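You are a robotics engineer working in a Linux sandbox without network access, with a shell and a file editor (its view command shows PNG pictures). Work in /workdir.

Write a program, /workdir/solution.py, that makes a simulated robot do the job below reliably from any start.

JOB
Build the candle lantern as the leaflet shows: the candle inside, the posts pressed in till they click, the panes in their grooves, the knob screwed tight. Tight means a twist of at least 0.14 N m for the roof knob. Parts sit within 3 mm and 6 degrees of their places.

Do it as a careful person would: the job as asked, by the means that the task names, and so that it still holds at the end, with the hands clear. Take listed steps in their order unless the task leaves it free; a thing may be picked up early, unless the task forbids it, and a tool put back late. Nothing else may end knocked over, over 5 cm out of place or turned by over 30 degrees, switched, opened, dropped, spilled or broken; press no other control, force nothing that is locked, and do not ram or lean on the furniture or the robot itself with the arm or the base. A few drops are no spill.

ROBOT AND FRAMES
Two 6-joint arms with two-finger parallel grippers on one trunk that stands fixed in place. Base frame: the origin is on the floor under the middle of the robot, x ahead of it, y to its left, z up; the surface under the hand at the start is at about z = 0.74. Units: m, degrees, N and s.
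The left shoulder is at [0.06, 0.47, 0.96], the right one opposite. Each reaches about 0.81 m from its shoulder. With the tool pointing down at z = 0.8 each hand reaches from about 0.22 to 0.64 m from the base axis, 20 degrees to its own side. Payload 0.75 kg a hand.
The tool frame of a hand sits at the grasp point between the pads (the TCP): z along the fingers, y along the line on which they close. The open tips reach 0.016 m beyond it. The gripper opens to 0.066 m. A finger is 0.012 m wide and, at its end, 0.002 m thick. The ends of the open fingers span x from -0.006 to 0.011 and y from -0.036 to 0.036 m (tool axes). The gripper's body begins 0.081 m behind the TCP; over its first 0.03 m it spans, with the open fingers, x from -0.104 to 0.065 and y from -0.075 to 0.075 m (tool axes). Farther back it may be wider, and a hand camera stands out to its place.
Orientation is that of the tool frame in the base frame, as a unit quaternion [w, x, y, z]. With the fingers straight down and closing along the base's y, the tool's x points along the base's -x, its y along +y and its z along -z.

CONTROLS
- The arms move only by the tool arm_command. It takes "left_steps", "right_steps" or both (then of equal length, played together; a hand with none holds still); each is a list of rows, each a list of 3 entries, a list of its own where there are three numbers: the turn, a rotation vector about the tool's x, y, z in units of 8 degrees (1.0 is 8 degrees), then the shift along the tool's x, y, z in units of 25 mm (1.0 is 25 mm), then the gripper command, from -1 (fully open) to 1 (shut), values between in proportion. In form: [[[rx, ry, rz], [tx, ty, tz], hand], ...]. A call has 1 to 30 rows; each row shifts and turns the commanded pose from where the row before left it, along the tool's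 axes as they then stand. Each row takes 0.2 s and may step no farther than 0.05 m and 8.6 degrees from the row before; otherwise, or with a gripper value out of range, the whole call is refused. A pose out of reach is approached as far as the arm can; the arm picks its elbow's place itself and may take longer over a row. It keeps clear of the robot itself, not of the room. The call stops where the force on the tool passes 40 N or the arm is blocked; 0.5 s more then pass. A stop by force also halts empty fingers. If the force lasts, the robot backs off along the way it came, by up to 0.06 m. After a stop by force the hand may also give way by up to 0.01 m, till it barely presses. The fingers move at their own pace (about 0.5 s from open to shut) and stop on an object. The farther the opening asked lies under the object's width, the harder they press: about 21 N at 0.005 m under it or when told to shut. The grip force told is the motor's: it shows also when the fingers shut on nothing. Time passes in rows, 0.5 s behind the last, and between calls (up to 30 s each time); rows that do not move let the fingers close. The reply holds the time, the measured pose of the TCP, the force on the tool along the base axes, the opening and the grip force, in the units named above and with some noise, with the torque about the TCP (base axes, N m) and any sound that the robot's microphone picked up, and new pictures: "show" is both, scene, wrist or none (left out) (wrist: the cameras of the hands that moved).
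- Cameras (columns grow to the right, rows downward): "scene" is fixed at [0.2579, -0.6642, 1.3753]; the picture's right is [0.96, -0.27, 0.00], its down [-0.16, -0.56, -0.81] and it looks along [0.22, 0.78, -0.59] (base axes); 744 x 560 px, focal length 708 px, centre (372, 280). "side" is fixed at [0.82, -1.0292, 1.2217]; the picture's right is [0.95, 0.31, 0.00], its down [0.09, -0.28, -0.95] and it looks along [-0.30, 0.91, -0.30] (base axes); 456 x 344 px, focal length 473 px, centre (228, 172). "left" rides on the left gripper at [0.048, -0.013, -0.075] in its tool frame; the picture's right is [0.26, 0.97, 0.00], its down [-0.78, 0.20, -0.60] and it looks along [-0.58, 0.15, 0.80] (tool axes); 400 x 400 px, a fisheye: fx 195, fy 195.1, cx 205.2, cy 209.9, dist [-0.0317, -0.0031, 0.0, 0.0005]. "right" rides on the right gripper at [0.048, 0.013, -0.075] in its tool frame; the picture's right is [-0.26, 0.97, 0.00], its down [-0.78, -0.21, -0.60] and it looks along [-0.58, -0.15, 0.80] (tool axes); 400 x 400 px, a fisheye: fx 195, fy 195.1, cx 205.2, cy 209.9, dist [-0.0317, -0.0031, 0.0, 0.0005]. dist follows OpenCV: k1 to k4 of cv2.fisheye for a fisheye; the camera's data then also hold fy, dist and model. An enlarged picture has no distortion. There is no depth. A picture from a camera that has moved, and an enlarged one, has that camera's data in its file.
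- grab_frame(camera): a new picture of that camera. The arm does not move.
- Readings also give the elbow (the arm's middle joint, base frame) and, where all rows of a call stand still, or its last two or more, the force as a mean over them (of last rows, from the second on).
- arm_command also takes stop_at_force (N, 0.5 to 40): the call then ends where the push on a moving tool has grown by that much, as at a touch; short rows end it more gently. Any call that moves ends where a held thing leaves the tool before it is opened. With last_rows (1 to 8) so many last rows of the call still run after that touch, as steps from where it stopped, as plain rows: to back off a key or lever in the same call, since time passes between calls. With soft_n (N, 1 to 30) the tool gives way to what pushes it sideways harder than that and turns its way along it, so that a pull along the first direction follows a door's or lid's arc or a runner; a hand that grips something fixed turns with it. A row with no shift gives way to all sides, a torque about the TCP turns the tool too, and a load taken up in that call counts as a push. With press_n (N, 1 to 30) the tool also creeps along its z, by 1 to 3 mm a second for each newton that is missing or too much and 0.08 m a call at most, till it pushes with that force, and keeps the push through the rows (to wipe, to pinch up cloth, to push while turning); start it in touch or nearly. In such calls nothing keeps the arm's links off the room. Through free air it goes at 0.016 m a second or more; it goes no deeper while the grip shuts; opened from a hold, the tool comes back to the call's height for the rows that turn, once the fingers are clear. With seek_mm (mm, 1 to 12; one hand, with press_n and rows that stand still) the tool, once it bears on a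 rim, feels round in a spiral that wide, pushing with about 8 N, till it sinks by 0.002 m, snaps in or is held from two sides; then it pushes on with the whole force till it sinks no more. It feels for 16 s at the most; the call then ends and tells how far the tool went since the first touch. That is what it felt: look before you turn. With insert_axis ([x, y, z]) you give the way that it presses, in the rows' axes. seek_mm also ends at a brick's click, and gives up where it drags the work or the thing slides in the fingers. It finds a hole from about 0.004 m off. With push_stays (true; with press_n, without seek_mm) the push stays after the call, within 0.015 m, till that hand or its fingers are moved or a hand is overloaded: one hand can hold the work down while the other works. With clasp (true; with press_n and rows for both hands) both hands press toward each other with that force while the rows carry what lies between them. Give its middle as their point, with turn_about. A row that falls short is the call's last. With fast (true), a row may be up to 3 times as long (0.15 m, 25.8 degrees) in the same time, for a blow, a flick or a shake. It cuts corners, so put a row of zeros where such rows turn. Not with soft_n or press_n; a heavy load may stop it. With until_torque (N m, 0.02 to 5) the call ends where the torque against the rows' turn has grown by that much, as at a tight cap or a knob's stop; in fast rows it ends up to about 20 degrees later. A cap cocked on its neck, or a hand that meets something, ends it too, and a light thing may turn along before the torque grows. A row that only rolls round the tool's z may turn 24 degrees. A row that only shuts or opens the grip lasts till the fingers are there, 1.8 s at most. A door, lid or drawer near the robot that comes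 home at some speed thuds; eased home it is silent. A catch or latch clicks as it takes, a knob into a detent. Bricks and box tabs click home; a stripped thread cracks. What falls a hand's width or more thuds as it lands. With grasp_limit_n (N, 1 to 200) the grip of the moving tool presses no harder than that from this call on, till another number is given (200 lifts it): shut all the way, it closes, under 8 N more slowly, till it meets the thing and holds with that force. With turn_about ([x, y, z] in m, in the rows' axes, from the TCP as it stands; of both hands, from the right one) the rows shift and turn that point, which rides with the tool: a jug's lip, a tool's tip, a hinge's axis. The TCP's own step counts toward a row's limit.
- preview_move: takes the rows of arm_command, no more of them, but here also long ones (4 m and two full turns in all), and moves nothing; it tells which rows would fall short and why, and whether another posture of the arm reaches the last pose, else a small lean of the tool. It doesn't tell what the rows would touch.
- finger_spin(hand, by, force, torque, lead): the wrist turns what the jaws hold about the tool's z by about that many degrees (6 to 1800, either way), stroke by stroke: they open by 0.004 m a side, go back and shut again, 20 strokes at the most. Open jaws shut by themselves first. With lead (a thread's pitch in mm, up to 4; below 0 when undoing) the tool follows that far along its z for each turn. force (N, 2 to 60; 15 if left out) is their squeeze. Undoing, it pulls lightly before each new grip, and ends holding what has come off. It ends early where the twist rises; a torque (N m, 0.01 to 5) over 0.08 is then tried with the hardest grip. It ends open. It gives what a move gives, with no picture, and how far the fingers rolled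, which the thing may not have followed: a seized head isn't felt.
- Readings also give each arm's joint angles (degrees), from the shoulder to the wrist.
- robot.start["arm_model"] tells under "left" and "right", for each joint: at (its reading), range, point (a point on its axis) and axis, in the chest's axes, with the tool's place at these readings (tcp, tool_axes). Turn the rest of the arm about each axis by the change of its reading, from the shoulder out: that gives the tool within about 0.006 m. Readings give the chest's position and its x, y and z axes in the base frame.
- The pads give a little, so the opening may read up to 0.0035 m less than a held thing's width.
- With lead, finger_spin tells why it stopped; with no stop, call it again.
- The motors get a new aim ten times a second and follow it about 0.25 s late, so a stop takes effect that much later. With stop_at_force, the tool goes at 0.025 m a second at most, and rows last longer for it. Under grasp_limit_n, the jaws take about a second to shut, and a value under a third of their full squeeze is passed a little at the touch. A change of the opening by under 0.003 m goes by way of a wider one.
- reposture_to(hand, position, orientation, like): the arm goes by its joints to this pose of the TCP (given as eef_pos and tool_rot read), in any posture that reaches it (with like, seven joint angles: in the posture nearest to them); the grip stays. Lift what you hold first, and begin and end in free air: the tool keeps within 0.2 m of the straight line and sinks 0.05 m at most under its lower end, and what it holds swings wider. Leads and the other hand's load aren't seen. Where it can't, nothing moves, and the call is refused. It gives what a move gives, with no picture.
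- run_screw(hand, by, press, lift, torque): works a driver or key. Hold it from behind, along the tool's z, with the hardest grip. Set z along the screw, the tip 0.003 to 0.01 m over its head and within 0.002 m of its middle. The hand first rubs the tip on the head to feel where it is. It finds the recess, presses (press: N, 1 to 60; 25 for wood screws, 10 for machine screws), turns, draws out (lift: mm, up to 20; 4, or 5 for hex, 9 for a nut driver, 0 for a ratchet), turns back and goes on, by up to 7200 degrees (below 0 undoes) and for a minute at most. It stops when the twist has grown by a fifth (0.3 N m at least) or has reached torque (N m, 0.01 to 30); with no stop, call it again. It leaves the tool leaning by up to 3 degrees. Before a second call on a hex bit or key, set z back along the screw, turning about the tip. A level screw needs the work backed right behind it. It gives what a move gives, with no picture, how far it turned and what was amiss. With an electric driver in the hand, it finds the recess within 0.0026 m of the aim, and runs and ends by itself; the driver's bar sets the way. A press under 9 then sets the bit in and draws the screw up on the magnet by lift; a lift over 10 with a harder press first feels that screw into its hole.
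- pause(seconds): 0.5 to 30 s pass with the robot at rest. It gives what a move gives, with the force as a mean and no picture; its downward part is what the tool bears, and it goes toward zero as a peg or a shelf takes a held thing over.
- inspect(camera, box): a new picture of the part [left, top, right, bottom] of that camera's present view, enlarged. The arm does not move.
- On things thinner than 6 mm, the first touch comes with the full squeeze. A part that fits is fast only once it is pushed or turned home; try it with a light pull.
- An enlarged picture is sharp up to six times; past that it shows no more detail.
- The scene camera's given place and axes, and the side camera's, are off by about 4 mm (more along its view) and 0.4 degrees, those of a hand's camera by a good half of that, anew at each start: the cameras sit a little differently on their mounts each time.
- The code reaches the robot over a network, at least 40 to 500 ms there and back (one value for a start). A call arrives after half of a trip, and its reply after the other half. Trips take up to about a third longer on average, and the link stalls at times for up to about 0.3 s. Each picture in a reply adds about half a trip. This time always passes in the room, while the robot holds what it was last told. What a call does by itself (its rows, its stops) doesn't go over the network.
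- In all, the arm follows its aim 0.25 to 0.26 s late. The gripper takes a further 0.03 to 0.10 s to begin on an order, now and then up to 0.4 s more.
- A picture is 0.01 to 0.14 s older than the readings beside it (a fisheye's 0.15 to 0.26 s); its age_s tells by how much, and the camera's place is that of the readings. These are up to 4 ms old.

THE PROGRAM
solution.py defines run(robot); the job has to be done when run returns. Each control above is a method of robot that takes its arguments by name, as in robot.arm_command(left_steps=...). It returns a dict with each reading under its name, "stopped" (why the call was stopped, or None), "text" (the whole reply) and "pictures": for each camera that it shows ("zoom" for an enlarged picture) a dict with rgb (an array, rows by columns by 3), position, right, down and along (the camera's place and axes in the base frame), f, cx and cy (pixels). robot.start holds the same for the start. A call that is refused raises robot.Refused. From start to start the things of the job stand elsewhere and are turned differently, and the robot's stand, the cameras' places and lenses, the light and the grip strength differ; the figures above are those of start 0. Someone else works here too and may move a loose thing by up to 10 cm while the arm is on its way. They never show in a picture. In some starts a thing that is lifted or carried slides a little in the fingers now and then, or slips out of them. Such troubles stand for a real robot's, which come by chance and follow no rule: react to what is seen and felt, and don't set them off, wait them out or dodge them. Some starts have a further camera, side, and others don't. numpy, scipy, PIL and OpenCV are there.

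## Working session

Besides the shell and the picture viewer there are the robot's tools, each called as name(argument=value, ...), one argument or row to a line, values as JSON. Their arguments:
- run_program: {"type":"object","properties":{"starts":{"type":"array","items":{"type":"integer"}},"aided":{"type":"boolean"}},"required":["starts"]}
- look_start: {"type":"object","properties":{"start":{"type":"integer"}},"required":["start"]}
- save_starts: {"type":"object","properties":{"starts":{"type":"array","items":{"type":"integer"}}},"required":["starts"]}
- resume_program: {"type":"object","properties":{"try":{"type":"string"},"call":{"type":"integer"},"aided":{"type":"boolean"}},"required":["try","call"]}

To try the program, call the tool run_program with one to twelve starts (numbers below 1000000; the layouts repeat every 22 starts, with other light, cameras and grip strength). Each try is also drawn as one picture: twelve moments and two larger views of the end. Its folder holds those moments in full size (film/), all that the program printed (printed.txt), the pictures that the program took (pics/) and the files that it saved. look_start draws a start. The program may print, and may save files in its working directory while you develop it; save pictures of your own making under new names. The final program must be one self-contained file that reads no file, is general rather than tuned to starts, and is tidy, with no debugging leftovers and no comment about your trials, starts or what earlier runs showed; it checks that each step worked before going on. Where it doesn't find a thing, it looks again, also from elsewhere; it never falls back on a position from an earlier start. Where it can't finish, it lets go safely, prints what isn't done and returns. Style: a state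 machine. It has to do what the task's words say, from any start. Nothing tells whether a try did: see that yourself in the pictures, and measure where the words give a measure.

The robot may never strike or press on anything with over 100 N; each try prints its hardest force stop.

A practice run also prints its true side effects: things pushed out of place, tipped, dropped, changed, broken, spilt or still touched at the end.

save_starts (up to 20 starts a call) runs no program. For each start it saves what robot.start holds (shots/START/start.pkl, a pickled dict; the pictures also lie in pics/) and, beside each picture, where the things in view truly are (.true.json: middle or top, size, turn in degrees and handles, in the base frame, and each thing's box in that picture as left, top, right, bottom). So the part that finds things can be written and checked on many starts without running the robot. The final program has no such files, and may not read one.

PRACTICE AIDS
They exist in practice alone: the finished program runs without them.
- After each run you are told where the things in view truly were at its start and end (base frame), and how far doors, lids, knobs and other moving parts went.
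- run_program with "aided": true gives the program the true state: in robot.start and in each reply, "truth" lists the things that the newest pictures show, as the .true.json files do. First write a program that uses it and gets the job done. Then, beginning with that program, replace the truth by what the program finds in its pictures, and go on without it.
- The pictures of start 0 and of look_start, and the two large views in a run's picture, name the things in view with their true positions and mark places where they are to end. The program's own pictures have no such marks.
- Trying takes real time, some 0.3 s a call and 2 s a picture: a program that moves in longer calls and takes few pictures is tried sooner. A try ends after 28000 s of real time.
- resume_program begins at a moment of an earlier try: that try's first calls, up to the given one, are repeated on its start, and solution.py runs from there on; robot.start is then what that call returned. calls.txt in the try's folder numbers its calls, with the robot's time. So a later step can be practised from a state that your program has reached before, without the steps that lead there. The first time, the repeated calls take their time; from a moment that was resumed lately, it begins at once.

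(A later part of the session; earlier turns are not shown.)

run_program(
  starts=[266,267,268,269,270,271,272,273,274,275,276,277],
)

```text
start 266: the program ran to its end; ended at 1067 s after 542 calls; force stops 0; side effects: none; picture: runs/051_start266/film.png
truly, at the start (base frame, m): lantern base middle [0.442, 0.034, 0.752], turned 68.0 degrees; candle socket middle [0.299, -0.071, 0.748], turned 113.0 degrees; red pillar candle middle [0.295, -0.246, 0.771], turned -87.0 degrees; amber glass pane middle [0.532, 0.209, 0.796], turned -76.0 degrees; amber glass pane middle [0.574, 0.219, 0.796], turned -76.0 degrees; amber glass pane middle [0.613, 0.228, 0.796], turned -76.0 degrees; amber glass pane middle [0.649, 0.237, 0.796], turned -76.0 degrees; top frame middle [0.464, -0.138, 0.746], turned -1.0 degrees; lantern roof middle [0.615, -0.168, 0.772], turned -163.0 degrees; lantern post middle [0.3, 0.224, 0.809], turned -65.0 degrees; lantern post middle [0.325, 0.169, 0.809], turned -65.0 degrees; lantern post middle [0.355, 0.249, 0.809], turned -65.0 degrees; lantern post middle [0.38, 0.195, 0.809], turned -65.0 degrees; roof knob middle [0.645, 0.032, 0.751], turned -47.0 degrees; post rack middle [0.34, 0.209, 0.75], turned -65.0 degrees; pane rack middle [0.592, 0.223, 0.752], turned -76.0 degrees
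truly, at the end (base frame, m): lantern base middle [0.377, 0.064, 0.752], turned 96.0 degrees; candle socket middle [0.377, 0.065, 0.768], turned -148.0 degrees; red pillar candle middle [0.378, 0.065, 0.794], turned -152.0 degrees; amber glass pane middle [0.381, 0.021, 0.814], turned 6.0 degrees; amber glass pane middle [0.421, 0.069, 0.814], turned -84.0 degrees; amber glass pane middle [0.333, 0.059, 0.814], turned -84.0 degrees; amber glass pane middle [0.372, 0.109, 0.814], turned 6.0 degrees; top frame middle [0.377, 0.065, 0.872], turned 96.0 degrees; lantern roof middle [0.378, 0.065, 0.903], turned -84.0 degrees; lantern post middle [0.425, 0.026, 0.814], turned -84.0 degrees; lantern post middle [0.416, 0.113, 0.814], turned -84.0 degrees; lantern post middle [0.338, 0.016, 0.814], turned -84.0 degrees; lantern post middle [0.328, 0.103, 0.814], turned -84.0 degrees; roof knob middle [0.645, 0.032, 0.751], turned -47.0 degrees; post rack middle [0.34, 0.21, 0.75], turned -66.0 degrees; blue t-shirt middle [0.528, -0.8, 0.742], its own corners (two of the hem, then the upper outer ends) [[0.297, -0.967, 0.742], [0.297, -0.634, 0.742], [0.643, -0.548, 0.743], [0.643, -1.052, 0.743]], the middle of its top edge [0.731, -0.8, 0.742], 100% lying open
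decide: no way found to go on with the knob
decide: no way found to go on with the knob
decide: no way found to go on with the knob
decide: no way found to go on with the knob
decide: no way found to go on with the knob
decide: no way found to go on with the knob
decide: no way found to go on with the knob
not done: knob

start 267: the program ran to its end; ended at 1393 s after 682 calls; force stops 0; side effects: none; picture: runs/051_start267/film.png
truly, at the start (base frame, m): lantern base middle [0.49, 0.087, 0.752], turned -96.0 degrees; candle socket middle [0.306, 0.026, 0.748], turned -148.0 degrees; red pillar candle middle [0.324, -0.075, 0.771], turned 53.0 degrees; amber glass pane middle [0.48, 0.233, 0.796], turned -82.0 degrees; amber glass pane middle [0.522, 0.238, 0.796], turned -82.0 degrees; amber glass pane middle [0.562, 0.244, 0.796], turned -82.0 degrees; amber glass pane middle [0.599, 0.249, 0.796], turned -82.0 degrees; top frame middle [0.445, -0.108, 0.746], turned -105.0 degrees; lantern roof middle [0.593, -0.096, 0.772], turned -86.0 degrees; lantern post middle [0.31, 0.228, 0.809], turned -99.0 degrees; lantern post middle [0.301, 0.169, 0.809], turned -99.0 degrees; lantern post middle [0.37, 0.219, 0.809], turned -99.0 degrees; lantern post middle [0.36, 0.16, 0.809], turned -99.0 degrees; roof knob middle [0.598, 0.023, 0.751], turned -1.0 degrees; post rack middle [0.335, 0.194, 0.75], turned -99.0 degrees; pane rack middle [0.54, 0.241, 0.752], turned -82.0 degrees
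truly, at the end (base frame, m): lantern base middle [0.322, 0.049, 0.752], turned -98.0 degrees; candle socket middle [0.322, 0.05, 0.768], turned -160.0 degrees; red pillar candle middle [0.323, 0.05, 0.794], turned 57.0 degrees; amber glass pane middle [0.365, 0.044, 0.814], turned -98.0 degrees; amber glass pane middle [0.279, 0.054, 0.814], turned -98.0 degrees; amber glass pane middle [0.328, 0.092, 0.814], turned -8.0 degrees; top frame middle [0.323, 0.049, 0.872], turned -98.0 degrees; lantern roof middle [0.323, 0.048, 0.903], turned -98.0 degrees; lantern post middle [0.36, 0.0, 0.814], turned 173.0 degrees; lantern post middle [0.273, 0.011, 0.814], turned 172.0 degrees; lantern post middle [0.372, 0.087, 0.814], turned -98.0 degrees; lantern post middle [0.284, 0.099, 0.814], turned 172.0 degrees; roof knob middle [0.323, 0.048, 0.938], turned 87.0 degrees; blue t-shirt middle [0.529, -0.75, 0.742], its own corners (two of the hem, then the upper outer ends) [[0.297, -0.916, 0.742], [0.297, -0.583, 0.742], [0.643, -0.497, 0.743], [0.643, -1.002, 0.743]], the middle of its top edge [0.731, -0.75, 0.742], 100% lying open; post rack middle [0.332, 0.196, 0.75], turned -99.0 degrees; pane rack middle [0.542, 0.241, 0.752], turned -82.0 degrees
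fetch: the knob is not where it was
The lantern is built.

start 268: the program ran to its end; ended at 1099 s after 529 calls; force stops 0; side effects: none; picture: runs/051_start268/film.png
truly, at the start (base frame, m): lantern base middle [0.364, 0.06, 0.752], turned -180.0 degrees; candle socket middle [0.506, -0.01, 0.748], turned -16.0 degrees; red pillar candle middle [0.335, -0.086, 0.771], turned 21.0 degrees; amber glass pane middle [0.477, 0.213, 0.796], turned -94.0 degrees; amber glass pane middle [0.52, 0.21, 0.796], turned -94.0 degrees; amber glass pane middle [0.559, 0.207, 0.796], turned -94.0 degrees; amber glass pane middle [0.596, 0.205, 0.796], turned -94.0 degrees; top frame middle [0.443, -0.13, 0.746], turned 4.0 degrees; lantern roof middle [0.591, -0.169, 0.772], turned -87.0 degrees; lantern post middle [0.345, 0.225, 0.809], turned -90.0 degrees; lantern post middle [0.345, 0.165, 0.809], turned -90.0 degrees; lantern post middle [0.405, 0.225, 0.809], turned -90.0 degrees; lantern post middle [0.405, 0.165, 0.809], turned -90.0 degrees; roof knob middle [0.619, 0.105, 0.751], turned -24.0 degrees; post rack middle [0.375, 0.195, 0.75], turned -90.0 degrees; pane rack middle [0.538, 0.209, 0.752], turned -94.0 degrees
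truly, at the end (base frame, m): lantern base middle [0.364, 0.06, 0.752], turned -180.0 degrees; candle socket middle [0.364, 0.061, 0.768], turned -56.0 degrees; red pillar candle middle [0.365, 0.062, 0.794], turned 69.0 degrees; amber glass pane middle [0.364, 0.016, 0.814], turned 0.0 degrees; amber glass pane middle [0.407, 0.061, 0.814], turned -90.0 degrees; amber glass pane middle [0.32, 0.061, 0.814], turned -90.0 degrees; amber glass pane middle [0.365, 0.104, 0.814], turned 0.0 degrees; top frame middle [0.364, 0.061, 0.872], turned 90.0 degrees; lantern roof middle [0.363, 0.061, 0.903], turned -91.0 degrees; lantern post middle [0.408, 0.016, 0.814], turned -180.0 degrees; lantern post middle [0.32, 0.016, 0.814], turned -90.0 degrees; lantern post middle [0.408, 0.104, 0.814], turned -180.0 degrees; lantern post middle [0.32, 0.104, 0.814], turned -180.0 degrees; roof knob middle [0.363, 0.061, 0.938], turned 84.0 degrees; post rack middle [0.374, 0.198, 0.75], turned -91.0 degrees; blue t-shirt middle [0.528, -0.8, 0.742], its own corners (two of the hem, then the upper outer ends) [[0.297, -0.967, 0.742], [0.297, -0.634, 0.742], [0.643, -0.548, 0.743], [0.643, -1.052, 0.743]], the middle of its top edge [0.731, -0.8, 0.742], 100% lying open
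The lantern is built.

start 269: the program ran to its end; ended at 1142 s after 608 calls; force stops 0; side effects: none; picture: runs/051_start269/film.png
truly, at the start (base frame, m): lantern base middle [0.505, 0.039, 0.752], turned -151.0 degrees; candle socket middle [0.314, 0.103, 0.748], turned 56.0 degrees; red pillar candle middle [0.34, -0.104, 0.771], turned 91.0 degrees; amber glass pane middle [0.502, 0.232, 0.796], turned -104.0 degrees; amber glass pane middle [0.543, 0.221, 0.796], turned -104.0 degrees; amber glass pane middle [0.582, 0.211, 0.796], turned -104.0 degrees; amber glass pane middle [0.618, 0.202, 0.796], turned -104.0 degrees; top frame middle [0.445, -0.162, 0.746], turned -100.0 degrees; lantern roof middle [0.599, -0.193, 0.772], turned -86.0 degrees; lantern post middle [0.301, 0.251, 0.809], turned -98.0 degrees; lantern post middle [0.293, 0.192, 0.809], turned -98.0 degrees; lantern post middle [0.361, 0.243, 0.809], turned -98.0 degrees; lantern post middle [0.353, 0.184, 0.809], turned -98.0 degrees; roof knob middle [0.355, -0.025, 0.751], turned 180.0 degrees; post rack middle [0.327, 0.217, 0.75], turned -98.0 degrees; pane rack middle [0.561, 0.216, 0.752], turned -104.0 degrees
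truly, at the end (base frame, m): lantern base middle [0.434, 0.098, 0.752], turned -118.0 degrees; candle socket middle [0.434, 0.097, 0.768], turned -11.0 degrees; red pillar candle middle [0.434, 0.097, 0.794], turned 174.0 degrees; amber glass pane middle [0.473, 0.077, 0.814], turned -118.0 degrees; amber glass pane middle [0.413, 0.06, 0.814], turned -28.0 degrees; amber glass pane middle [0.455, 0.136, 0.814], turned -28.0 degrees; amber glass pane middle [0.396, 0.117, 0.814], turned -118.0 degrees; top frame middle [0.434, 0.098, 0.872], turned -28.0 degrees; lantern roof middle [0.434, 0.098, 0.903], turned -119.0 degrees; lantern post middle [0.452, 0.038, 0.814], turned -118.0 degrees; lantern post middle [0.494, 0.116, 0.814], turned -118.0 degrees; lantern post middle [0.375, 0.079, 0.814], turned -118.0 degrees; lantern post middle [0.416, 0.157, 0.814], turned -118.0 degrees; roof knob middle [0.434, 0.098, 0.938], turned 28.0 degrees; post rack middle [0.326, 0.219, 0.75], turned -98.0 degrees; pane rack middle [0.54, 0.225, 0.752], turned -97.0 degrees
drag: the left arm stopped in row 3 (left hand): the held thing left the tool; the commanded pose is now the measured one
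The lantern is built.

start 270: the program ran to its end; ended at 1165 s after 587 calls; force stops 0; side effects: none; picture: runs/051_start270/film.png
truly, at the start (base frame, m): lantern base middle [0.494, 0.034, 0.752], turned -107.0 degrees; candle socket middle [0.35, 0.016, 0.748], turned 13.0 degrees; red pillar candle middle [0.328, -0.055, 0.771], turned 171.0 degrees; amber glass pane middle [0.534, 0.21, 0.796], turned -97.0 degrees; amber glass pane middle [0.577, 0.205, 0.796], turned -97.0 degrees; amber glass pane middle [0.617, 0.2, 0.796], turned -97.0 degrees; amber glass pane middle [0.653, 0.195, 0.796], turned -97.0 degrees; top frame middle [0.447, -0.14, 0.746], turned -81.0 degrees; lantern roof middle [0.595, -0.132, 0.772], turned -94.0 degrees; lantern post middle [0.296, 0.173, 0.809], turned -87.0 degrees; lantern post middle [0.299, 0.113, 0.809], turned -87.0 degrees; lantern post middle [0.356, 0.176, 0.809], turned -87.0 degrees; lantern post middle [0.359, 0.116, 0.809], turned -87.0 degrees; roof knob middle [0.572, -0.236, 0.751], turned -74.0 degrees; post rack middle [0.327, 0.144, 0.75], turned -87.0 degrees; pane rack middle [0.595, 0.202, 0.752], turned -97.0 degrees
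truly, at the end (base frame, m): lantern base middle [0.43, 0.093, 0.752], turned -104.0 degrees; candle socket middle [0.43, 0.093, 0.768], turned 30.0 degrees; red pillar candle middle [0.43, 0.092, 0.794], turned 179.0 degrees; amber glass pane middle [0.472, 0.083, 0.814], turned -104.0 degrees; amber glass pane middle [0.419, 0.05, 0.814], turned -14.0 degrees; amber glass pane middle [0.441, 0.135, 0.814], turned -14.0 degrees; amber glass pane middle [0.388, 0.103, 0.814], turned -104.0 degrees; top frame middle [0.429, 0.093, 0.872], turned -104.0 degrees; lantern roof middle [0.429, 0.094, 0.903], turned -14.0 degrees; lantern post middle [0.462, 0.04, 0.814], turned -14.0 degrees; lantern post middle [0.376, 0.061, 0.814], turned -14.0 degrees; lantern post middle [0.483, 0.125, 0.814], turned -104.0 degrees; lantern post middle [0.398, 0.146, 0.814], turned -13.0 degrees; roof knob middle [0.429, 0.094, 0.938], turned 174.0 degrees; blue t-shirt middle [0.528, -0.8, 0.742], its own corners (two of the hem, then the upper outer ends) [[0.297, -0.967, 0.742], [0.297, -0.634, 0.742], [0.643, -0.548, 0.743], [0.643, -1.052, 0.743]], the middle of its top edge [0.731, -0.8, 0.742], 100% lying open; post rack middle [0.298, 0.161, 0.75], turned -93.0 degrees
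The lantern is built.

start 271: the program ran to its end; ended at 1461 s after 673 calls; force stops 0; side effects: none; picture: runs/051_start271/film.png
truly, at the start (base frame, m): lantern base middle [0.405, -0.007, 0.752], turned 4.0 degrees; candle socket middle [0.285, -0.063, 0.748], turned 171.0 degrees; red pillar candle middle [0.309, -0.195, 0.771], turned 155.0 degrees; amber glass pane middle [0.536, 0.175, 0.796], turned -92.0 degrees; amber glass pane middle [0.579, 0.174, 0.796], turned -92.0 degrees; amber glass pane middle [0.619, 0.173, 0.796], turned -92.0 degrees; amber glass pane middle [0.656, 0.172, 0.796], turned -92.0 degrees; top frame middle [0.447, -0.195, 0.746], turned -175.0 degrees; lantern roof middle [0.606, -0.075, 0.772], turned 71.0 degrees; lantern post middle [0.353, 0.205, 0.809], turned -125.0 degrees; lantern post middle [0.319, 0.156, 0.809], turned -125.0 degrees; lantern post middle [0.402, 0.171, 0.809], turned -125.0 degrees; lantern post middle [0.368, 0.121, 0.809], turned -125.0 degrees; roof knob middle [0.61, 0.077, 0.751], turned -123.0 degrees; post rack middle [0.36, 0.163, 0.75], turned -125.0 degrees; pane rack middle [0.597, 0.174, 0.752], turned -92.0 degrees
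truly, at the end (base frame, m): lantern base middle [0.333, -0.014, 0.752], turned -14.0 degrees; candle socket middle [0.333, -0.014, 0.768], turned 145.0 degrees; red pillar candle middle [0.334, -0.014, 0.794], turned 97.0 degrees; amber glass pane middle [0.323, -0.056, 0.814], turned -14.0 degrees; amber glass pane middle [0.377, -0.025, 0.814], turned -104.0 degrees; amber glass pane middle [0.291, -0.004, 0.814], turned -104.0 degrees; amber glass pane middle [0.344, 0.029, 0.814], turned -14.0 degrees; top frame middle [0.333, -0.015, 0.872], turned -104.0 degrees; lantern roof middle [0.333, -0.015, 0.903], turned 76.0 degrees; lantern post middle [0.366, -0.067, 0.814], turned -104.0 degrees; lantern post middle [0.28, -0.046, 0.814], turned 166.0 degrees; lantern post middle [0.387, 0.018, 0.814], turned -104.0 degrees; roof knob middle [0.333, -0.015, 0.938], turned 51.0 degrees; blue t-shirt middle [0.528, -0.8, 0.742], its own corners (two of the hem, then the upper outer ends) [[0.297, -0.967, 0.742], [0.297, -0.634, 0.742], [0.643, -0.548, 0.743], [0.643, -1.052, 0.743]], the middle of its top edge [0.731, -0.8, 0.742], 100% lying open; post rack middle [0.355, 0.168, 0.75], turned -124.0 degrees; folded blue t-shirt middle [0.462, -0.395, 0.771], turned -89.0 degrees
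fetch: the candle is not where it was
fetch: the hand does not get to the pane
fetch: the hand does not get to the pane
The lantern is built.

start 272: the program ran to its end; ended at 1100 s after 546 calls; force stops 0; side effects: none; picture: runs/051_start272/film.png
truly, at the start (base frame, m): lantern base middle [0.406, 0.058, 0.752], turned 178.0 degrees; candle socket middle [0.326, -0.138, 0.748], turned -61.0 degrees; red pillar candle middle [0.586, -0.006, 0.771], turned -123.0 degrees; amber glass pane middle [0.495, 0.258, 0.796], turned -106.0 degrees; amber glass pane middle [0.536, 0.246, 0.796], turned -106.0 degrees; amber glass pane middle [0.575, 0.235, 0.796], turned -106.0 degrees; amber glass pane middle [0.61, 0.225, 0.796], turned -106.0 degrees; top frame middle [0.459, -0.186, 0.746], turned -114.0 degrees; lantern roof middle [0.61, -0.152, 0.772], turned -89.0 degrees; lantern post middle [0.32, 0.235, 0.809], turned -75.0 degrees; lantern post middle [0.335, 0.177, 0.809], turned -75.0 degrees; lantern post middle [0.378, 0.25, 0.809], turned -75.0 degrees; lantern post middle [0.393, 0.192, 0.809], turned -75.0 degrees; roof knob middle [0.459, -0.071, 0.751], turned -95.0 degrees; post rack middle [0.357, 0.213, 0.75], turned -75.0 degrees; pane rack middle [0.554, 0.241, 0.752], turned -106.0 degrees
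truly, at the end (base frame, m): lantern base middle [0.406, 0.058, 0.752], turned 178.0 degrees; candle socket middle [0.406, 0.058, 0.768], turned -115.0 degrees; red pillar candle middle [0.406, 0.059, 0.794], turned -129.0 degrees; amber glass pane middle [0.404, 0.014, 0.814], turned -2.0 degrees; amber glass pane middle [0.451, 0.056, 0.814], turned -92.0 degrees; amber glass pane middle [0.362, 0.059, 0.814], turned -92.0 degrees; amber glass pane middle [0.408, 0.101, 0.814], turned -2.0 degrees; top frame middle [0.405, 0.059, 0.872], turned 178.0 degrees; lantern roof middle [0.405, 0.06, 0.903], turned -92.0 degrees; lantern post middle [0.449, 0.013, 0.814], turned -92.0 degrees; lantern post middle [0.451, 0.101, 0.814], turned -2.0 degrees; lantern post middle [0.361, 0.016, 0.814], turned -92.0 degrees; lantern post middle [0.364, 0.104, 0.814], turned -92.0 degrees; roof knob middle [0.405, 0.06, 0.938], turned -176.0 degrees; post rack middle [0.354, 0.215, 0.75], turned -75.0 degrees; blue t-shirt middle [0.528, -0.8, 0.742], its own corners (two of the hem, then the upper outer ends) [[0.297, -0.967, 0.742], [0.297, -0.634, 0.742], [0.643, -0.548, 0.743], [0.643, -1.052, 0.743]], the middle of its top edge [0.731, -0.8, 0.742], 100% lying open
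fetch: the hand does not get to the candle
The lantern is built.

start 273: the program ran to its end; ended at 1372 s after 677 calls; force stops 0; side effects: none; picture: runs/051_start273/film.png
truly, at the start (base frame, m): lantern base middle [0.559, 0.034, 0.752], turned -102.0 degrees; candle socket middle [0.405, 0.002, 0.748], turned -180.0 degrees; red pillar candle middle [0.36, 0.232, 0.771], turned 172.0 degrees; amber glass pane middle [0.502, 0.213, 0.796], turned -93.0 degrees; amber glass pane middle [0.545, 0.21, 0.796], turned -93.0 degrees; amber glass pane middle [0.585, 0.208, 0.796], turned -93.0 degrees; amber glass pane middle [0.622, 0.206, 0.796], turned -93.0 degrees; top frame middle [0.477, -0.181, 0.746], turned -88.0 degrees; lantern roof middle [0.61, -0.164, 0.772], turned 91.0 degrees; lantern post middle [0.38, 0.149, 0.809], turned -93.0 degrees; lantern post middle [0.377, 0.089, 0.809], turned -93.0 degrees; lantern post middle [0.44, 0.146, 0.809], turned -93.0 degrees; lantern post middle [0.437, 0.086, 0.809], turned -93.0 degrees; roof knob middle [0.357, -0.204, 0.751], turned 133.0 degrees; pane rack middle [0.563, 0.209, 0.752], turned -93.0 degrees; post rack middle [0.408, 0.117, 0.75], turned -93.0 degrees
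truly, at the end (base frame, m): lantern base middle [0.321, -0.008, 0.752], turned -102.0 degrees; candle socket middle [0.321, -0.009, 0.768], turned -166.0 degrees; red pillar candle middle [0.322, -0.009, 0.794], turned -142.0 degrees; amber glass pane middle [0.311, -0.052, 0.814], turned -12.0 degrees; amber glass pane middle [0.364, -0.018, 0.814], turned -102.0 degrees; amber glass pane middle [0.278, 0.001, 0.814], turned -102.0 degrees; amber glass pane middle [0.33, 0.034, 0.814], turned -12.0 degrees; top frame middle [0.32, -0.008, 0.872], turned -12.0 degrees; lantern roof middle [0.32, -0.008, 0.903], turned 76.0 degrees; lantern post middle [0.355, -0.06, 0.814], turned -102.0 degrees; lantern post middle [0.373, 0.026, 0.814], turned -12.0 degrees; lantern post middle [0.269, -0.042, 0.814], turned 168.0 degrees; lantern post middle [0.287, 0.044, 0.814], turned -102.0 degrees; roof knob middle [0.32, -0.008, 0.938], turned -21.0 degrees; blue t-shirt middle [0.529, -0.8, 0.742], its own corners (two of the hem, then the upper outer ends) [[0.297, -0.966, 0.742], [0.297, -0.633, 0.742], [0.643, -0.547, 0.743], [0.644, -1.052, 0.743]], the middle of its top edge [0.731, -0.8, 0.742], 100% lying open; folded blue t-shirt middle [0.462, -0.395, 0.771], turned -89.0 degrees
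align: the pane does not come to rest over its place
The lantern is built.

start 274: the program ran to its end; ended at 1415 s after 640 calls; force stops 0; side effects: none; picture: runs/051_start274/film.png
truly, at the start (base frame, m): lantern base middle [0.573, 0.035, 0.752], turned 176.0 degrees; candle socket middle [0.429, 0.078, 0.748], turned 54.0 degrees; red pillar candle middle [0.353, 0.055, 0.771], turned 30.0 degrees; amber glass pane middle [0.513, 0.257, 0.796], turned -109.0 degrees; amber glass pane middle [0.554, 0.243, 0.796], turned -109.0 degrees; amber glass pane middle [0.591, 0.23, 0.796], turned -109.0 degrees; amber glass pane middle [0.627, 0.218, 0.796], turned -109.0 degrees; top frame middle [0.346, -0.083, 0.746], turned -77.0 degrees; lantern roof middle [0.605, -0.116, 0.772], turned -93.0 degrees; lantern post middle [0.303, 0.226, 0.809], turned -87.0 degrees; lantern post middle [0.306, 0.166, 0.809], turned -87.0 degrees; lantern post middle [0.363, 0.229, 0.809], turned -87.0 degrees; lantern post middle [0.366, 0.169, 0.809], turned -87.0 degrees; roof knob middle [0.331, -0.24, 0.751], turned -142.0 degrees; post rack middle [0.334, 0.198, 0.75], turned -87.0 degrees; pane rack middle [0.571, 0.237, 0.752], turned -109.0 degrees
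truly, at the end (base frame, m): lantern base middle [0.379, 0.073, 0.752], turned 176.0 degrees; candle socket middle [0.38, 0.072, 0.768], turned 59.0 degrees; red pillar candle middle [0.38, 0.072, 0.794], turned 40.0 degrees; amber glass pane middle [0.376, 0.029, 0.814], turned -4.0 degrees; amber glass pane middle [0.424, 0.07, 0.814], turned -94.0 degrees; amber glass pane middle [0.336, 0.077, 0.814], turned -94.0 degrees; amber glass pane middle [0.383, 0.116, 0.814], turned -4.0 degrees; top frame middle [0.379, 0.073, 0.872], turned -5.0 degrees; lantern roof middle [0.379, 0.073, 0.903], turned -96.0 degrees; lantern post middle [0.42, 0.026, 0.814], turned 176.0 degrees; lantern post middle [0.332, 0.032, 0.814], turned 176.0 degrees; lantern post middle [0.426, 0.113, 0.814], turned -94.0 degrees; lantern post middle [0.339, 0.12, 0.814], turned 176.0 degrees; roof knob middle [0.379, 0.073, 0.938], turned 130.0 degrees; post rack middle [0.335, 0.231, 0.75], turned -93.0 degrees; blue t-shirt middle [0.528, -0.8, 0.742], its own corners (two of the hem, then the upper outer ends) [[0.297, -0.967, 0.742], [0.297, -0.634, 0.742], [0.643, -0.548, 0.743], [0.643, -1.052, 0.743]], the middle of its top edge [0.731, -0.8, 0.742], 100% lying open
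The lantern is built.

start 275: the program ran to its end; ended at 1245 s after 585 calls; force stops 0; side effects: none; picture: runs/051_start275/film.png
truly, at the start (base frame, m): lantern base middle [0.497, 0.036, 0.752], turned 17.0 degrees; candle socket middle [0.289, 0.06, 0.748], turned -154.0 degrees; red pillar candle middle [0.343, -0.07, 0.771], turned -114.0 degrees; amber glass pane middle [0.475, 0.251, 0.796], turned -109.0 degrees; amber glass pane middle [0.515, 0.237, 0.796], turned -109.0 degrees; amber glass pane middle [0.553, 0.224, 0.796], turned -109.0 degrees; amber glass pane middle [0.588, 0.212, 0.796], turned -109.0 degrees; top frame middle [0.445, -0.157, 0.746], turned -86.0 degrees; lantern roof middle [0.585, -0.137, 0.772], turned -86.0 degrees; lantern post middle [0.32, 0.267, 0.809], turned -109.0 degrees; lantern post middle [0.301, 0.211, 0.809], turned -109.0 degrees; lantern post middle [0.377, 0.248, 0.809], turned -109.0 degrees; lantern post middle [0.357, 0.191, 0.809], turned -109.0 degrees; roof knob middle [0.621, 0.056, 0.751], turned 113.0 degrees; post rack middle [0.339, 0.229, 0.75], turned -109.0 degrees; pane rack middle [0.533, 0.231, 0.752], turned -109.0 degrees
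truly, at the end (base frame, m): lantern base middle [0.406, 0.08, 0.752], turned 17.0 degrees; candle socket middle [0.405, 0.08, 0.768], turned -148.0 degrees; red pillar candle middle [0.405, 0.079, 0.794], turned -75.0 degrees; amber glass pane middle [0.418, 0.037, 0.814], turned 17.0 degrees; amber glass pane middle [0.448, 0.093, 0.814], turned -73.0 degrees; amber glass pane middle [0.363, 0.067, 0.814], turned -73.0 degrees; amber glass pane middle [0.394, 0.121, 0.814], turned 17.0 degrees; top frame middle [0.406, 0.08, 0.872], turned -163.0 degrees; lantern roof middle [0.405, 0.081, 0.903], turned -74.0 degrees; lantern post middle [0.461, 0.05, 0.814], turned -163.0 degrees; lantern post middle [0.377, 0.025, 0.814], turned -163.0 degrees; lantern post middle [0.436, 0.135, 0.814], turned -163.0 degrees; lantern post middle [0.351, 0.109, 0.814], turned -163.0 degrees; roof knob middle [0.405, 0.081, 0.938], turned -142.0 degrees; post rack middle [0.338, 0.231, 0.75], turned -109.0 degrees; blue t-shirt middle [0.529, -0.8, 0.742], its own corners (two of the hem, then the upper outer ends) [[0.297, -0.966, 0.742], [0.297, -0.633, 0.742], [0.643, -0.547, 0.743], [0.644, -1.052, 0.743]], the middle of its top edge [0.731, -0.8, 0.742], 100% lying open
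fetch: the pane rack is not where it was
The lantern is built.

start 276: the program ran to its end; ended at 1264 s after 567 calls; force stops 0; side effects: none; picture: runs/051_start276/film.png
truly, at the start (base frame, m): lantern base middle [0.502, 0.026, 0.752], turned -136.0 degrees; candle socket middle [0.316, -0.088, 0.748], turned 98.0 degrees; red pillar candle middle [0.339, -0.019, 0.771], turned -60.0 degrees; amber glass pane middle [0.469, 0.241, 0.796], turned -97.0 degrees; amber glass pane middle [0.511, 0.236, 0.796], turned -97.0 degrees; amber glass pane middle [0.551, 0.232, 0.796], turned -97.0 degrees; amber glass pane middle [0.588, 0.227, 0.796], turned -97.0 degrees; top frame middle [0.391, -0.199, 0.746], turned 81.0 degrees; lantern roof middle [0.589, -0.167, 0.772], turned -88.0 degrees; lantern post middle [0.322, 0.239, 0.809], turned -72.0 degrees; lantern post middle [0.34, 0.182, 0.809], turned -72.0 degrees; lantern post middle [0.379, 0.257, 0.809], turned -72.0 degrees; lantern post middle [0.398, 0.2, 0.809], turned -72.0 degrees; roof knob middle [0.631, 0.109, 0.751], turned 47.0 degrees; post rack middle [0.36, 0.22, 0.75], turned -72.0 degrees; pane rack middle [0.53, 0.234, 0.752], turned -97.0 degrees
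truly, at the end (base frame, m): lantern base middle [0.412, 0.088, 0.752], turned -163.0 degrees; candle socket middle [0.412, 0.087, 0.768], turned 30.0 degrees; red pillar candle middle [0.412, 0.087, 0.794], turned -35.0 degrees; amber glass pane middle [0.425, 0.045, 0.814], turned 17.0 degrees; amber glass pane middle [0.454, 0.101, 0.814], turned -73.0 degrees; amber glass pane middle [0.37, 0.074, 0.814], turned -73.0 degrees; amber glass pane middle [0.399, 0.129, 0.814], turned 17.0 degrees; top frame middle [0.412, 0.088, 0.872], turned -163.0 degrees; lantern roof middle [0.411, 0.088, 0.903], turned -73.0 degrees; lantern post middle [0.467, 0.058, 0.814], turned -73.0 degrees; lantern post middle [0.441, 0.142, 0.814], turned -73.0 degrees; lantern post middle [0.382, 0.033, 0.814], turned -73.0 degrees; lantern post middle [0.357, 0.117, 0.814], turned -73.0 degrees; roof knob middle [0.411, 0.088, 0.938], turned 153.0 degrees; post rack middle [0.358, 0.221, 0.75], turned -72.0 degrees; blue t-shirt middle [0.529, -0.8, 0.742], its own corners (two of the hem, then the upper outer ends) [[0.297, -0.966, 0.742], [0.297, -0.633, 0.742], [0.643, -0.547, 0.743], [0.644, -1.052, 0.743]], the middle of its top edge [0.731, -0.8, 0.742], 100% lying open
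The lantern is built.

start 277: the program ran to its end; ended at 1302 s after 623 calls; force stops 0; side effects: none; picture: runs/051_start277/film.png
truly, at the start (base frame, m): lantern base middle [0.526, 0.1, 0.752], turned 8.0 degrees; candle socket middle [0.289, -0.032, 0.748], turned -90.0 degrees; red pillar candle middle [0.299, -0.135, 0.771], turned -65.0 degrees; amber glass pane middle [0.436, 0.263, 0.796], turned -86.0 degrees; amber glass pane middle [0.479, 0.266, 0.796], turned -86.0 degrees; amber glass pane middle [0.519, 0.269, 0.796], turned -86.0 degrees; amber glass pane middle [0.556, 0.272, 0.796], turned -86.0 degrees; top frame middle [0.401, -0.107, 0.746], turned -93.0 degrees; lantern roof middle [0.574, -0.124, 0.772], turned -79.0 degrees; lantern post middle [0.303, 0.257, 0.809], turned -90.0 degrees; lantern post middle [0.304, 0.197, 0.809], turned -90.0 degrees; lantern post middle [0.363, 0.257, 0.809], turned -90.0 degrees; lantern post middle [0.364, 0.197, 0.809], turned -90.0 degrees; roof knob middle [0.405, 0.093, 0.751], turned 65.0 degrees; post rack middle [0.333, 0.227, 0.75], turned -90.0 degrees; pane rack middle [0.498, 0.268, 0.752], turned -86.0 degrees
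truly, at the end (base frame, m): lantern base middle [0.405, 0.084, 0.752], turned 10.0 degrees; candle socket middle [0.405, 0.085, 0.768], turned -53.0 degrees; red pillar candle middle [0.406, 0.086, 0.794], turned -151.0 degrees; amber glass pane middle [0.413, 0.041, 0.814], turned 10.0 degrees; amber glass pane middle [0.449, 0.092, 0.814], turned -80.0 degrees; amber glass pane middle [0.361, 0.078, 0.814], turned -81.0 degrees; amber glass pane middle [0.398, 0.127, 0.814], turned 10.0 degrees; top frame middle [0.404, 0.085, 0.872], turned 10.0 degrees; lantern roof middle [0.404, 0.085, 0.903], turned -81.0 degrees; lantern post middle [0.456, 0.049, 0.814], turned -171.0 degrees; lantern post middle [0.369, 0.034, 0.814], turned -80.0 degrees; lantern post middle [0.441, 0.135, 0.814], turned -170.0 degrees; lantern post middle [0.354, 0.12, 0.814], turned -171.0 degrees; roof knob middle [0.404, 0.085, 0.938], turned 75.0 degrees; blue t-shirt middle [0.478, -0.75, 0.742], its own corners (two of the hem, then the upper outer ends) [[0.247, -0.917, 0.742], [0.247, -0.584, 0.742], [0.593, -0.498, 0.743], [0.593, -1.002, 0.743]], the middle of its top edge [0.681, -0.75, 0.742], 100% lying open; post rack middle [0.331, 0.228, 0.75], turned -90.0 degrees
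fetch: the knob has left the fingers
recover: the left arm stopped in row 1 (left hand): the held thing left the tool; the commanded pose is now the measured one
fetch: the roof is not where it was
The lantern is built.
```

View /workdir/runs/051_start266/film.png

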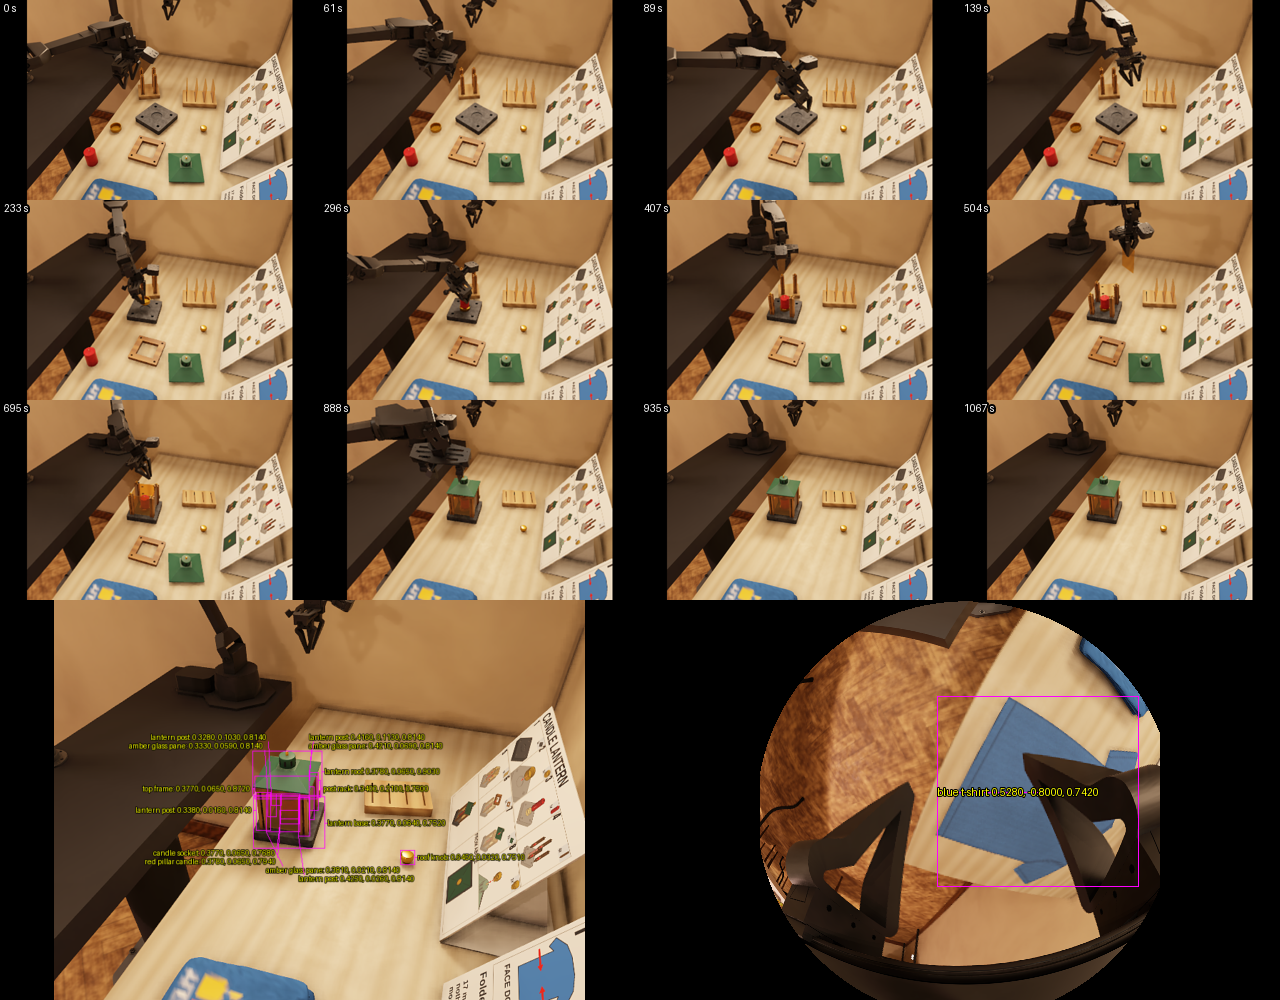

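```bash
cd /workdir && cp solution.py tmp/solution_051.py && ls runs/051_start266 runs/051_start271/film && tail -30 runs/051_start266/calls.txt; ls -d runs/*_start* | awk -F_start '{print $2%22, $0}' | grep "^2 " | tail
```

```text
runs/051_start266:
calls.txt
film
film.png
pics
printed.txt
solution.py

runs/051_start271/film:
00_0s.png
01_64s.png
02_99s.png
03_203s.png
04_280s.png
05_382s.png
06_539s.png
07_743s.png
08_906s.png
09_1122s.png
10_1319s.png
11_1461s.png
513 1004.6 s grab_frame
514 1008.2 s arm_command
515 1008.3 s grab_frame
516 1011.4 s arm_command
517 1011.5 s grab_frame
518 1013.5 s arm_command
519 1014.7 s arm_command
520 1016.9 s arm_command
521 1023.1 s arm_command
522 1023.2 s grab_frame
523 1023.3 s inspect
524 1027.4 s arm_command
525 1027.5 s grab_frame
526 1030.7 s arm_command
527 1030.8 s grab_frame
528 1034.5 s arm_command
529 1034.5 s grab_frame
530 1039.0 s arm_command
531 1045.4 s arm_command
532 1045.5 s grab_frame
533 1048.8 s arm_command
534 1048.9 s grab_frame
535 1052.5 s arm_command
536 1052.6 s grab_frame
537 1054.9 s arm_command
538 1055.9 s arm_command
539 1057.1 s arm_command
540 1059.3 s arm_command
541 1063.4 s arm_command
542 1067.2 s arm_command
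2 runs/022_start2
2 runs/023_start2
2 runs/024_start2
2 runs/025_start2
2 runs/026_start2
2 runs/034_start24
2 runs/036_start24
2 runs/043_start90
2 runs/048_start222
2 runs/051_start266
```

```bash
cd /workdir && cat dev/dv.py | head -60; grep -n "knob" runs/048_start222/log.txt | head -20; grep -n "def room_clearance" -A22 src/*.py; grep -n "def slack" -B2 -A14 src/40_arm.py; grep -n "JOINT_LOW\|JOINT_HIGH" src/40_arm.py | head
```

```text
import glob,json,pickle,os,sys
for _f in sorted(glob.glob('/workdir/src/[1-8]*.py')): exec(compile(open(_f).read(),_f,'exec'))
np.set_printoptions(precision=4,suppress=True,linewidth=200)
sys.path.insert(0,'/workdir')
from montage import montage
def load(p):
    p=p[:-4] if p.endswith('.png') else p
    d=json.load(open(p+'.json'));d['rgb']=cv2.imread(p+'.png')[:,:,::-1].copy();return View(d)
NAMES={'lantern base':'base','candle socket':'socket','red pillar candle':'candle','amber glass pane':'pane','top frame':'frame','lantern roof':'roof','lantern post':'post','roof knob':'knob','post rack':'post rack','pane rack':'pane rack'}
def truth_of(things):
    out={}
    for t in things:
        if t['name'] in NAMES:
            n=NAMES[t['name']];z=t['foot_top_z'][0]+(TENON*MM if n=='post' else 0)
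            out.setdefault(n,[]).append(upright(t['centre'][0],t['centre'][1],z,t['yaw']*DEG))
    return out
def truth(s):
    L=[]
    for f in glob.glob(f'/workdir/shots/{s}/pics/*.true.json'):
        for t in json.load(open(f))['things']:
            if not any(t['name']==u['name'] and t['centre']==u['centre'] for u in L): L.append(t)
    return truth_of(L)
def G(n): return [(SHAPES[n],np.eye(4))]
def draw(view,items,scale=2,others=(),crop=False):
    im=cv2.resize(view.rgb[:,:,::-1],None,fx=scale,fy=scale,interpolation=cv2.INTER_CUBIC);allp=[]
    for k,(g,T) in enumerate(items):
        o=Outline(view,g,T,list(others)+[(s,T2@l) for j,(g2,T2) in enumerate(items) if j!=k for s,l in g2])
        for p in o.pixels:
            q=(p+0.5)*scale-0.5;allp.append(q);cv2.circle(im,tuple(np.rint(q*16).astype(int)),16,[(255,255,0),(0,255,0),(255,0,255),(255,80,80)][k%4],-1,cv2.LINE_AA,4)
    if crop and allp:
        a=np.maximum(np.min(allp,0)-25,0).astype(int);b=(np.max(allp,0)+25).astype(int);im=im[a[1]:b[1],a[0]:b[0]]
    return im
def show(T): return f"[{T[0,3]*1000:.1f} {T[1,3]*1000:.1f} {T[2,3]*1000:.1f}] yaw {yaw_of(T)/DEG:.1f} lean {np.round(T[:2,2]/DEG,1)}"
def grid(view,g,T,r=0.02,st=0.001,blur=1.5,yaws=(0,)):
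    a=np.arange(-r,r+1e-9,st);best=None
    for y in yaws:
        T0=T@pose(R=rot_z(y*DEG));P=np.array([shifted(T0,(x,yy,0)) for x in a for yy in a]);s=Outline(view,g,T0).scores(P,blur)
        if best is None or s.max()>best[0]: best=(s.max(),P[s.argmax()])
    return best[1]
class FakeRobot:
    def __init__(s,start): s.start=pickle.load(open(f'/workdir/shots/{start}/start.pkl','rb'))
def world_from(tr,noise=0,rng=np.random.default_rng(0)):
    w=World();common=np.r_[rng.normal(0,3*noise,2),0]
    def nz(T): return nudged(shifted(T,common),np.r_[rng.normal(0,noise,2),0,0,0,rng.normal(0,noise*8)])
    for n in tr:
        if n not in('post','pane'): w.one(n).put(nz(pose((*tr[n][0][:2,3],TABLE),tr[n][0][:3,:3])));w.one(n).home=w.one(n).T
    w.edge=.255
    return w
def fmt(g): return f"{np.round(g[:3]*1000,2)} {np.round(g[3:]/DEG,2)}"
def state(run,n):
    class U(pickle.Unpickler):
        def persistent_load(s,pid): return (TOPPLED[pid[1][0]][pid[1][1]] if isinstance(pid[1],tuple) else SHAPES[pid[1]]) if pid[0]=="shape" else globals()[pid[1]]
    return U(open(f'/workdir/runs/{run}/state_{n}.pkl','rb')).load()
def data(p):
    p=p[:-4] if p.endswith('.png') else p
    d=json.load(open(p+'.json'));d['rgb']=cv2.imread(p+'.png')[:,:,::-1].copy();return d
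def machine():
    g=globals();src=''.join(l for l in open('/workdir/src/90_machine.py') if not l.rstrip().endswith('#D'));exec(compile(src,'90','exec'),g)
def pics(run,cam=None):
    """pictures in order of the calls that took them"""
16:  search knob 0.60/0.44 [645.0 22.0 740.0] yaw 0.0 lean [ 0. -0.]
17:  find knob [(0.6, None)]
30:  search knob 0.67/0.38 [644.4 31.1 739.8] yaw -0.0 lean [-0.  0.]
31:  search knob 0.59/0.51 [642.7 30.8 740.0] yaw 8.4 lean [0. 0.]
32:  seek knob 0.61 2290 [ 0.23 -0.11 -0.49] [-0.71  0.09 -1.48]
33:  find knob [(0.67, None), (0.59, None), (0.61, None)]
34:  supports {'base': 1.0, 'frame': 0.99, 'roof': 0.92, 'post rack': 0.93, 'pane rack': 0.93, 'candle': 0.96, 'socket': 0.93, 'knob': 0.88}
429:  plan knob table 0.13 left [638.7 36.8 761.3] yaw -45.6 lean [ 30.7 -31.3] -> [589.1 340.9 761.3] yaw -65.6 lean [ 18.2 -40. ]
430:  track knob 0.92 0.57 110 [0.06 0.57 0.06] [-0.   -0.    0.01]
434:  pinch knob miss [-0.  -1.6  1.6] opening 26.3
443:  track knob 0.95 0.6 111 [ 1.61 -1.74  0.1 ] [-0. -0. -0.]
446:  plan knob seat 0.87 left [593.9 331.6 762.5] yaw 0.0 lean [0. 0.] -> [376.6 61.7 948.5] yaw 0.0 lean [0. 0.]
447:  track knob 0.92 0.7 102 [-1.4   0.53 -0.05] [-0.    0.    0.07]
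449:  pinch knob miss [ 0.4 -0.3 -1.1] opening 26.0
465:  knob 0.95 0.64 105 [-0.05  0.21  5.49] [-0.02 -0.14 -0.  ]
469:  knob 0.93 0.64 105 [-0.02  0.22  4.59] [ 0.   -0.18 -0.  ]
473:  knob 0.94 0.64 105 [0.02 0.07 3.79] [ 0.04 -0.16 -0.  ]
477:  knob 0.9 0.63 105 [-0.07  0.2   2.67] [ 0.   -0.15 -0.  ]
482:  knob 0.91 0.65 105 [-0.02  0.06  1.96] [ 0.04 -0.14 -0.  ]
487:  knob 0.93 0.64 105 [-0.02  0.11  0.82] [ 0.03 -0.17 -0.  ]
src/50_world.py:114:def room_clearance(bodies):
src/50_world.py-115-    """The least distance of placed shapes from the leaflet's stand, the wall, the table or the robot's own plate."""
src/50_world.py-116-    points = np.vstack([apply(T, shape.corners) for shape, T in bodies])
src/50_world.py-117-    heights = points[:, 2] - TABLE
src/50_world.py-118-    stand = (LEAFLET_FOOT - points[:, 0]) * math.cos(LEAFLET_LEAN) + heights * math.sin(LEAFLET_LEAN)
src/50_world.py-119-    plate = clearance(bodies, [(PLATE, np.eye(4))]) - 0.008
src/50_world.py-120-    return min(stand.min(), LEFT_WALL - points[:, 1].max(), heights.min(), plate)
src/50_world.py-121-
src/50_world.py-122-
src/50_world.py-123-def aim_view(view, world):
src/50_world.py-124-    """Turns a hand camera's pose till the things' outlines lie roughly on the picture."""
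src/50_world.py-125-    group = [(thing.shape, inv(view.T) @ thing.T) for thing in world.things if thing.kind != "pane"]
src/50_world.py-126-    span = np.arange(-8, 8.1, 0.7) * DEG
src/50_world.py-127-    turns = np.array([(x, y, z) for x in span for y in span for z in np.arange(-6, 6.1, 2) * DEG])
src/50_world.py-128-    poses = np.repeat(view.T[None], len(turns), axis=0)
src/50_world.py-129-    poses[:, :3, :3] = view.T[:3, :3] @ Rotation.from_rotvec(turns).as_matrix()
src/50_world.py-130-    start = poses[Outline(view, group, view.T).scores(poses, 2).argmax()]
src/50_world.py-131-    fit = refine([view], group, start, np.r_[[10 * MM] * 3, [3 * DEG] * 3], reaches=(6, 6, 4, 3))
src/50_world.py-132-    view.T = view.T @ inv(fit.T) @ view.T
src/50_world.py-133-    return fit
src/50_world.py-134-
src/50_world.py-135-
src/50_world.py-136-def flaw_effects(view):
118-        return q + np.array([0, -0.5, 1, 0, -0.5, 0]) * max(0.0, 12 * DEG - q[2])
119-
120:    def slack(self, T):
121-        """How far the joint nearest to its limit is from it, in radians; below zero out of reach."""
122-        q = self.joints(T)
123-        return float(min((q - JOINT_LOW).min(), (JOINT_HIGH - q).min()))
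124-
125-    def heading_to(self, point):
126-        return math.atan2(point[1] - self.shoulder[1, 3], point[0] - self.shoulder[0, 3])
127-
128-    # -- commands
129-
130-    def _row(self, step):
131-        grip = float(np.clip(1 - 2 * self.asked / FULL_OPENING, -1, 1))
132-        return [(step[3:] / (8 * DEG)).tolist(), (step[:3] / (25 * MM)).tolist(), grip]
133-
134-    def _send(self, rows, options):
7:JOINT_LOW = np.array([-150, -150, 16, -110, 14, -170]) * DEG
8:JOINT_HIGH = np.array([150, -9.2, 150, 110, 122, 170]) * DEG
123:        return float(min((q - JOINT_LOW).min(), (JOINT_HIGH - q).min()))
```

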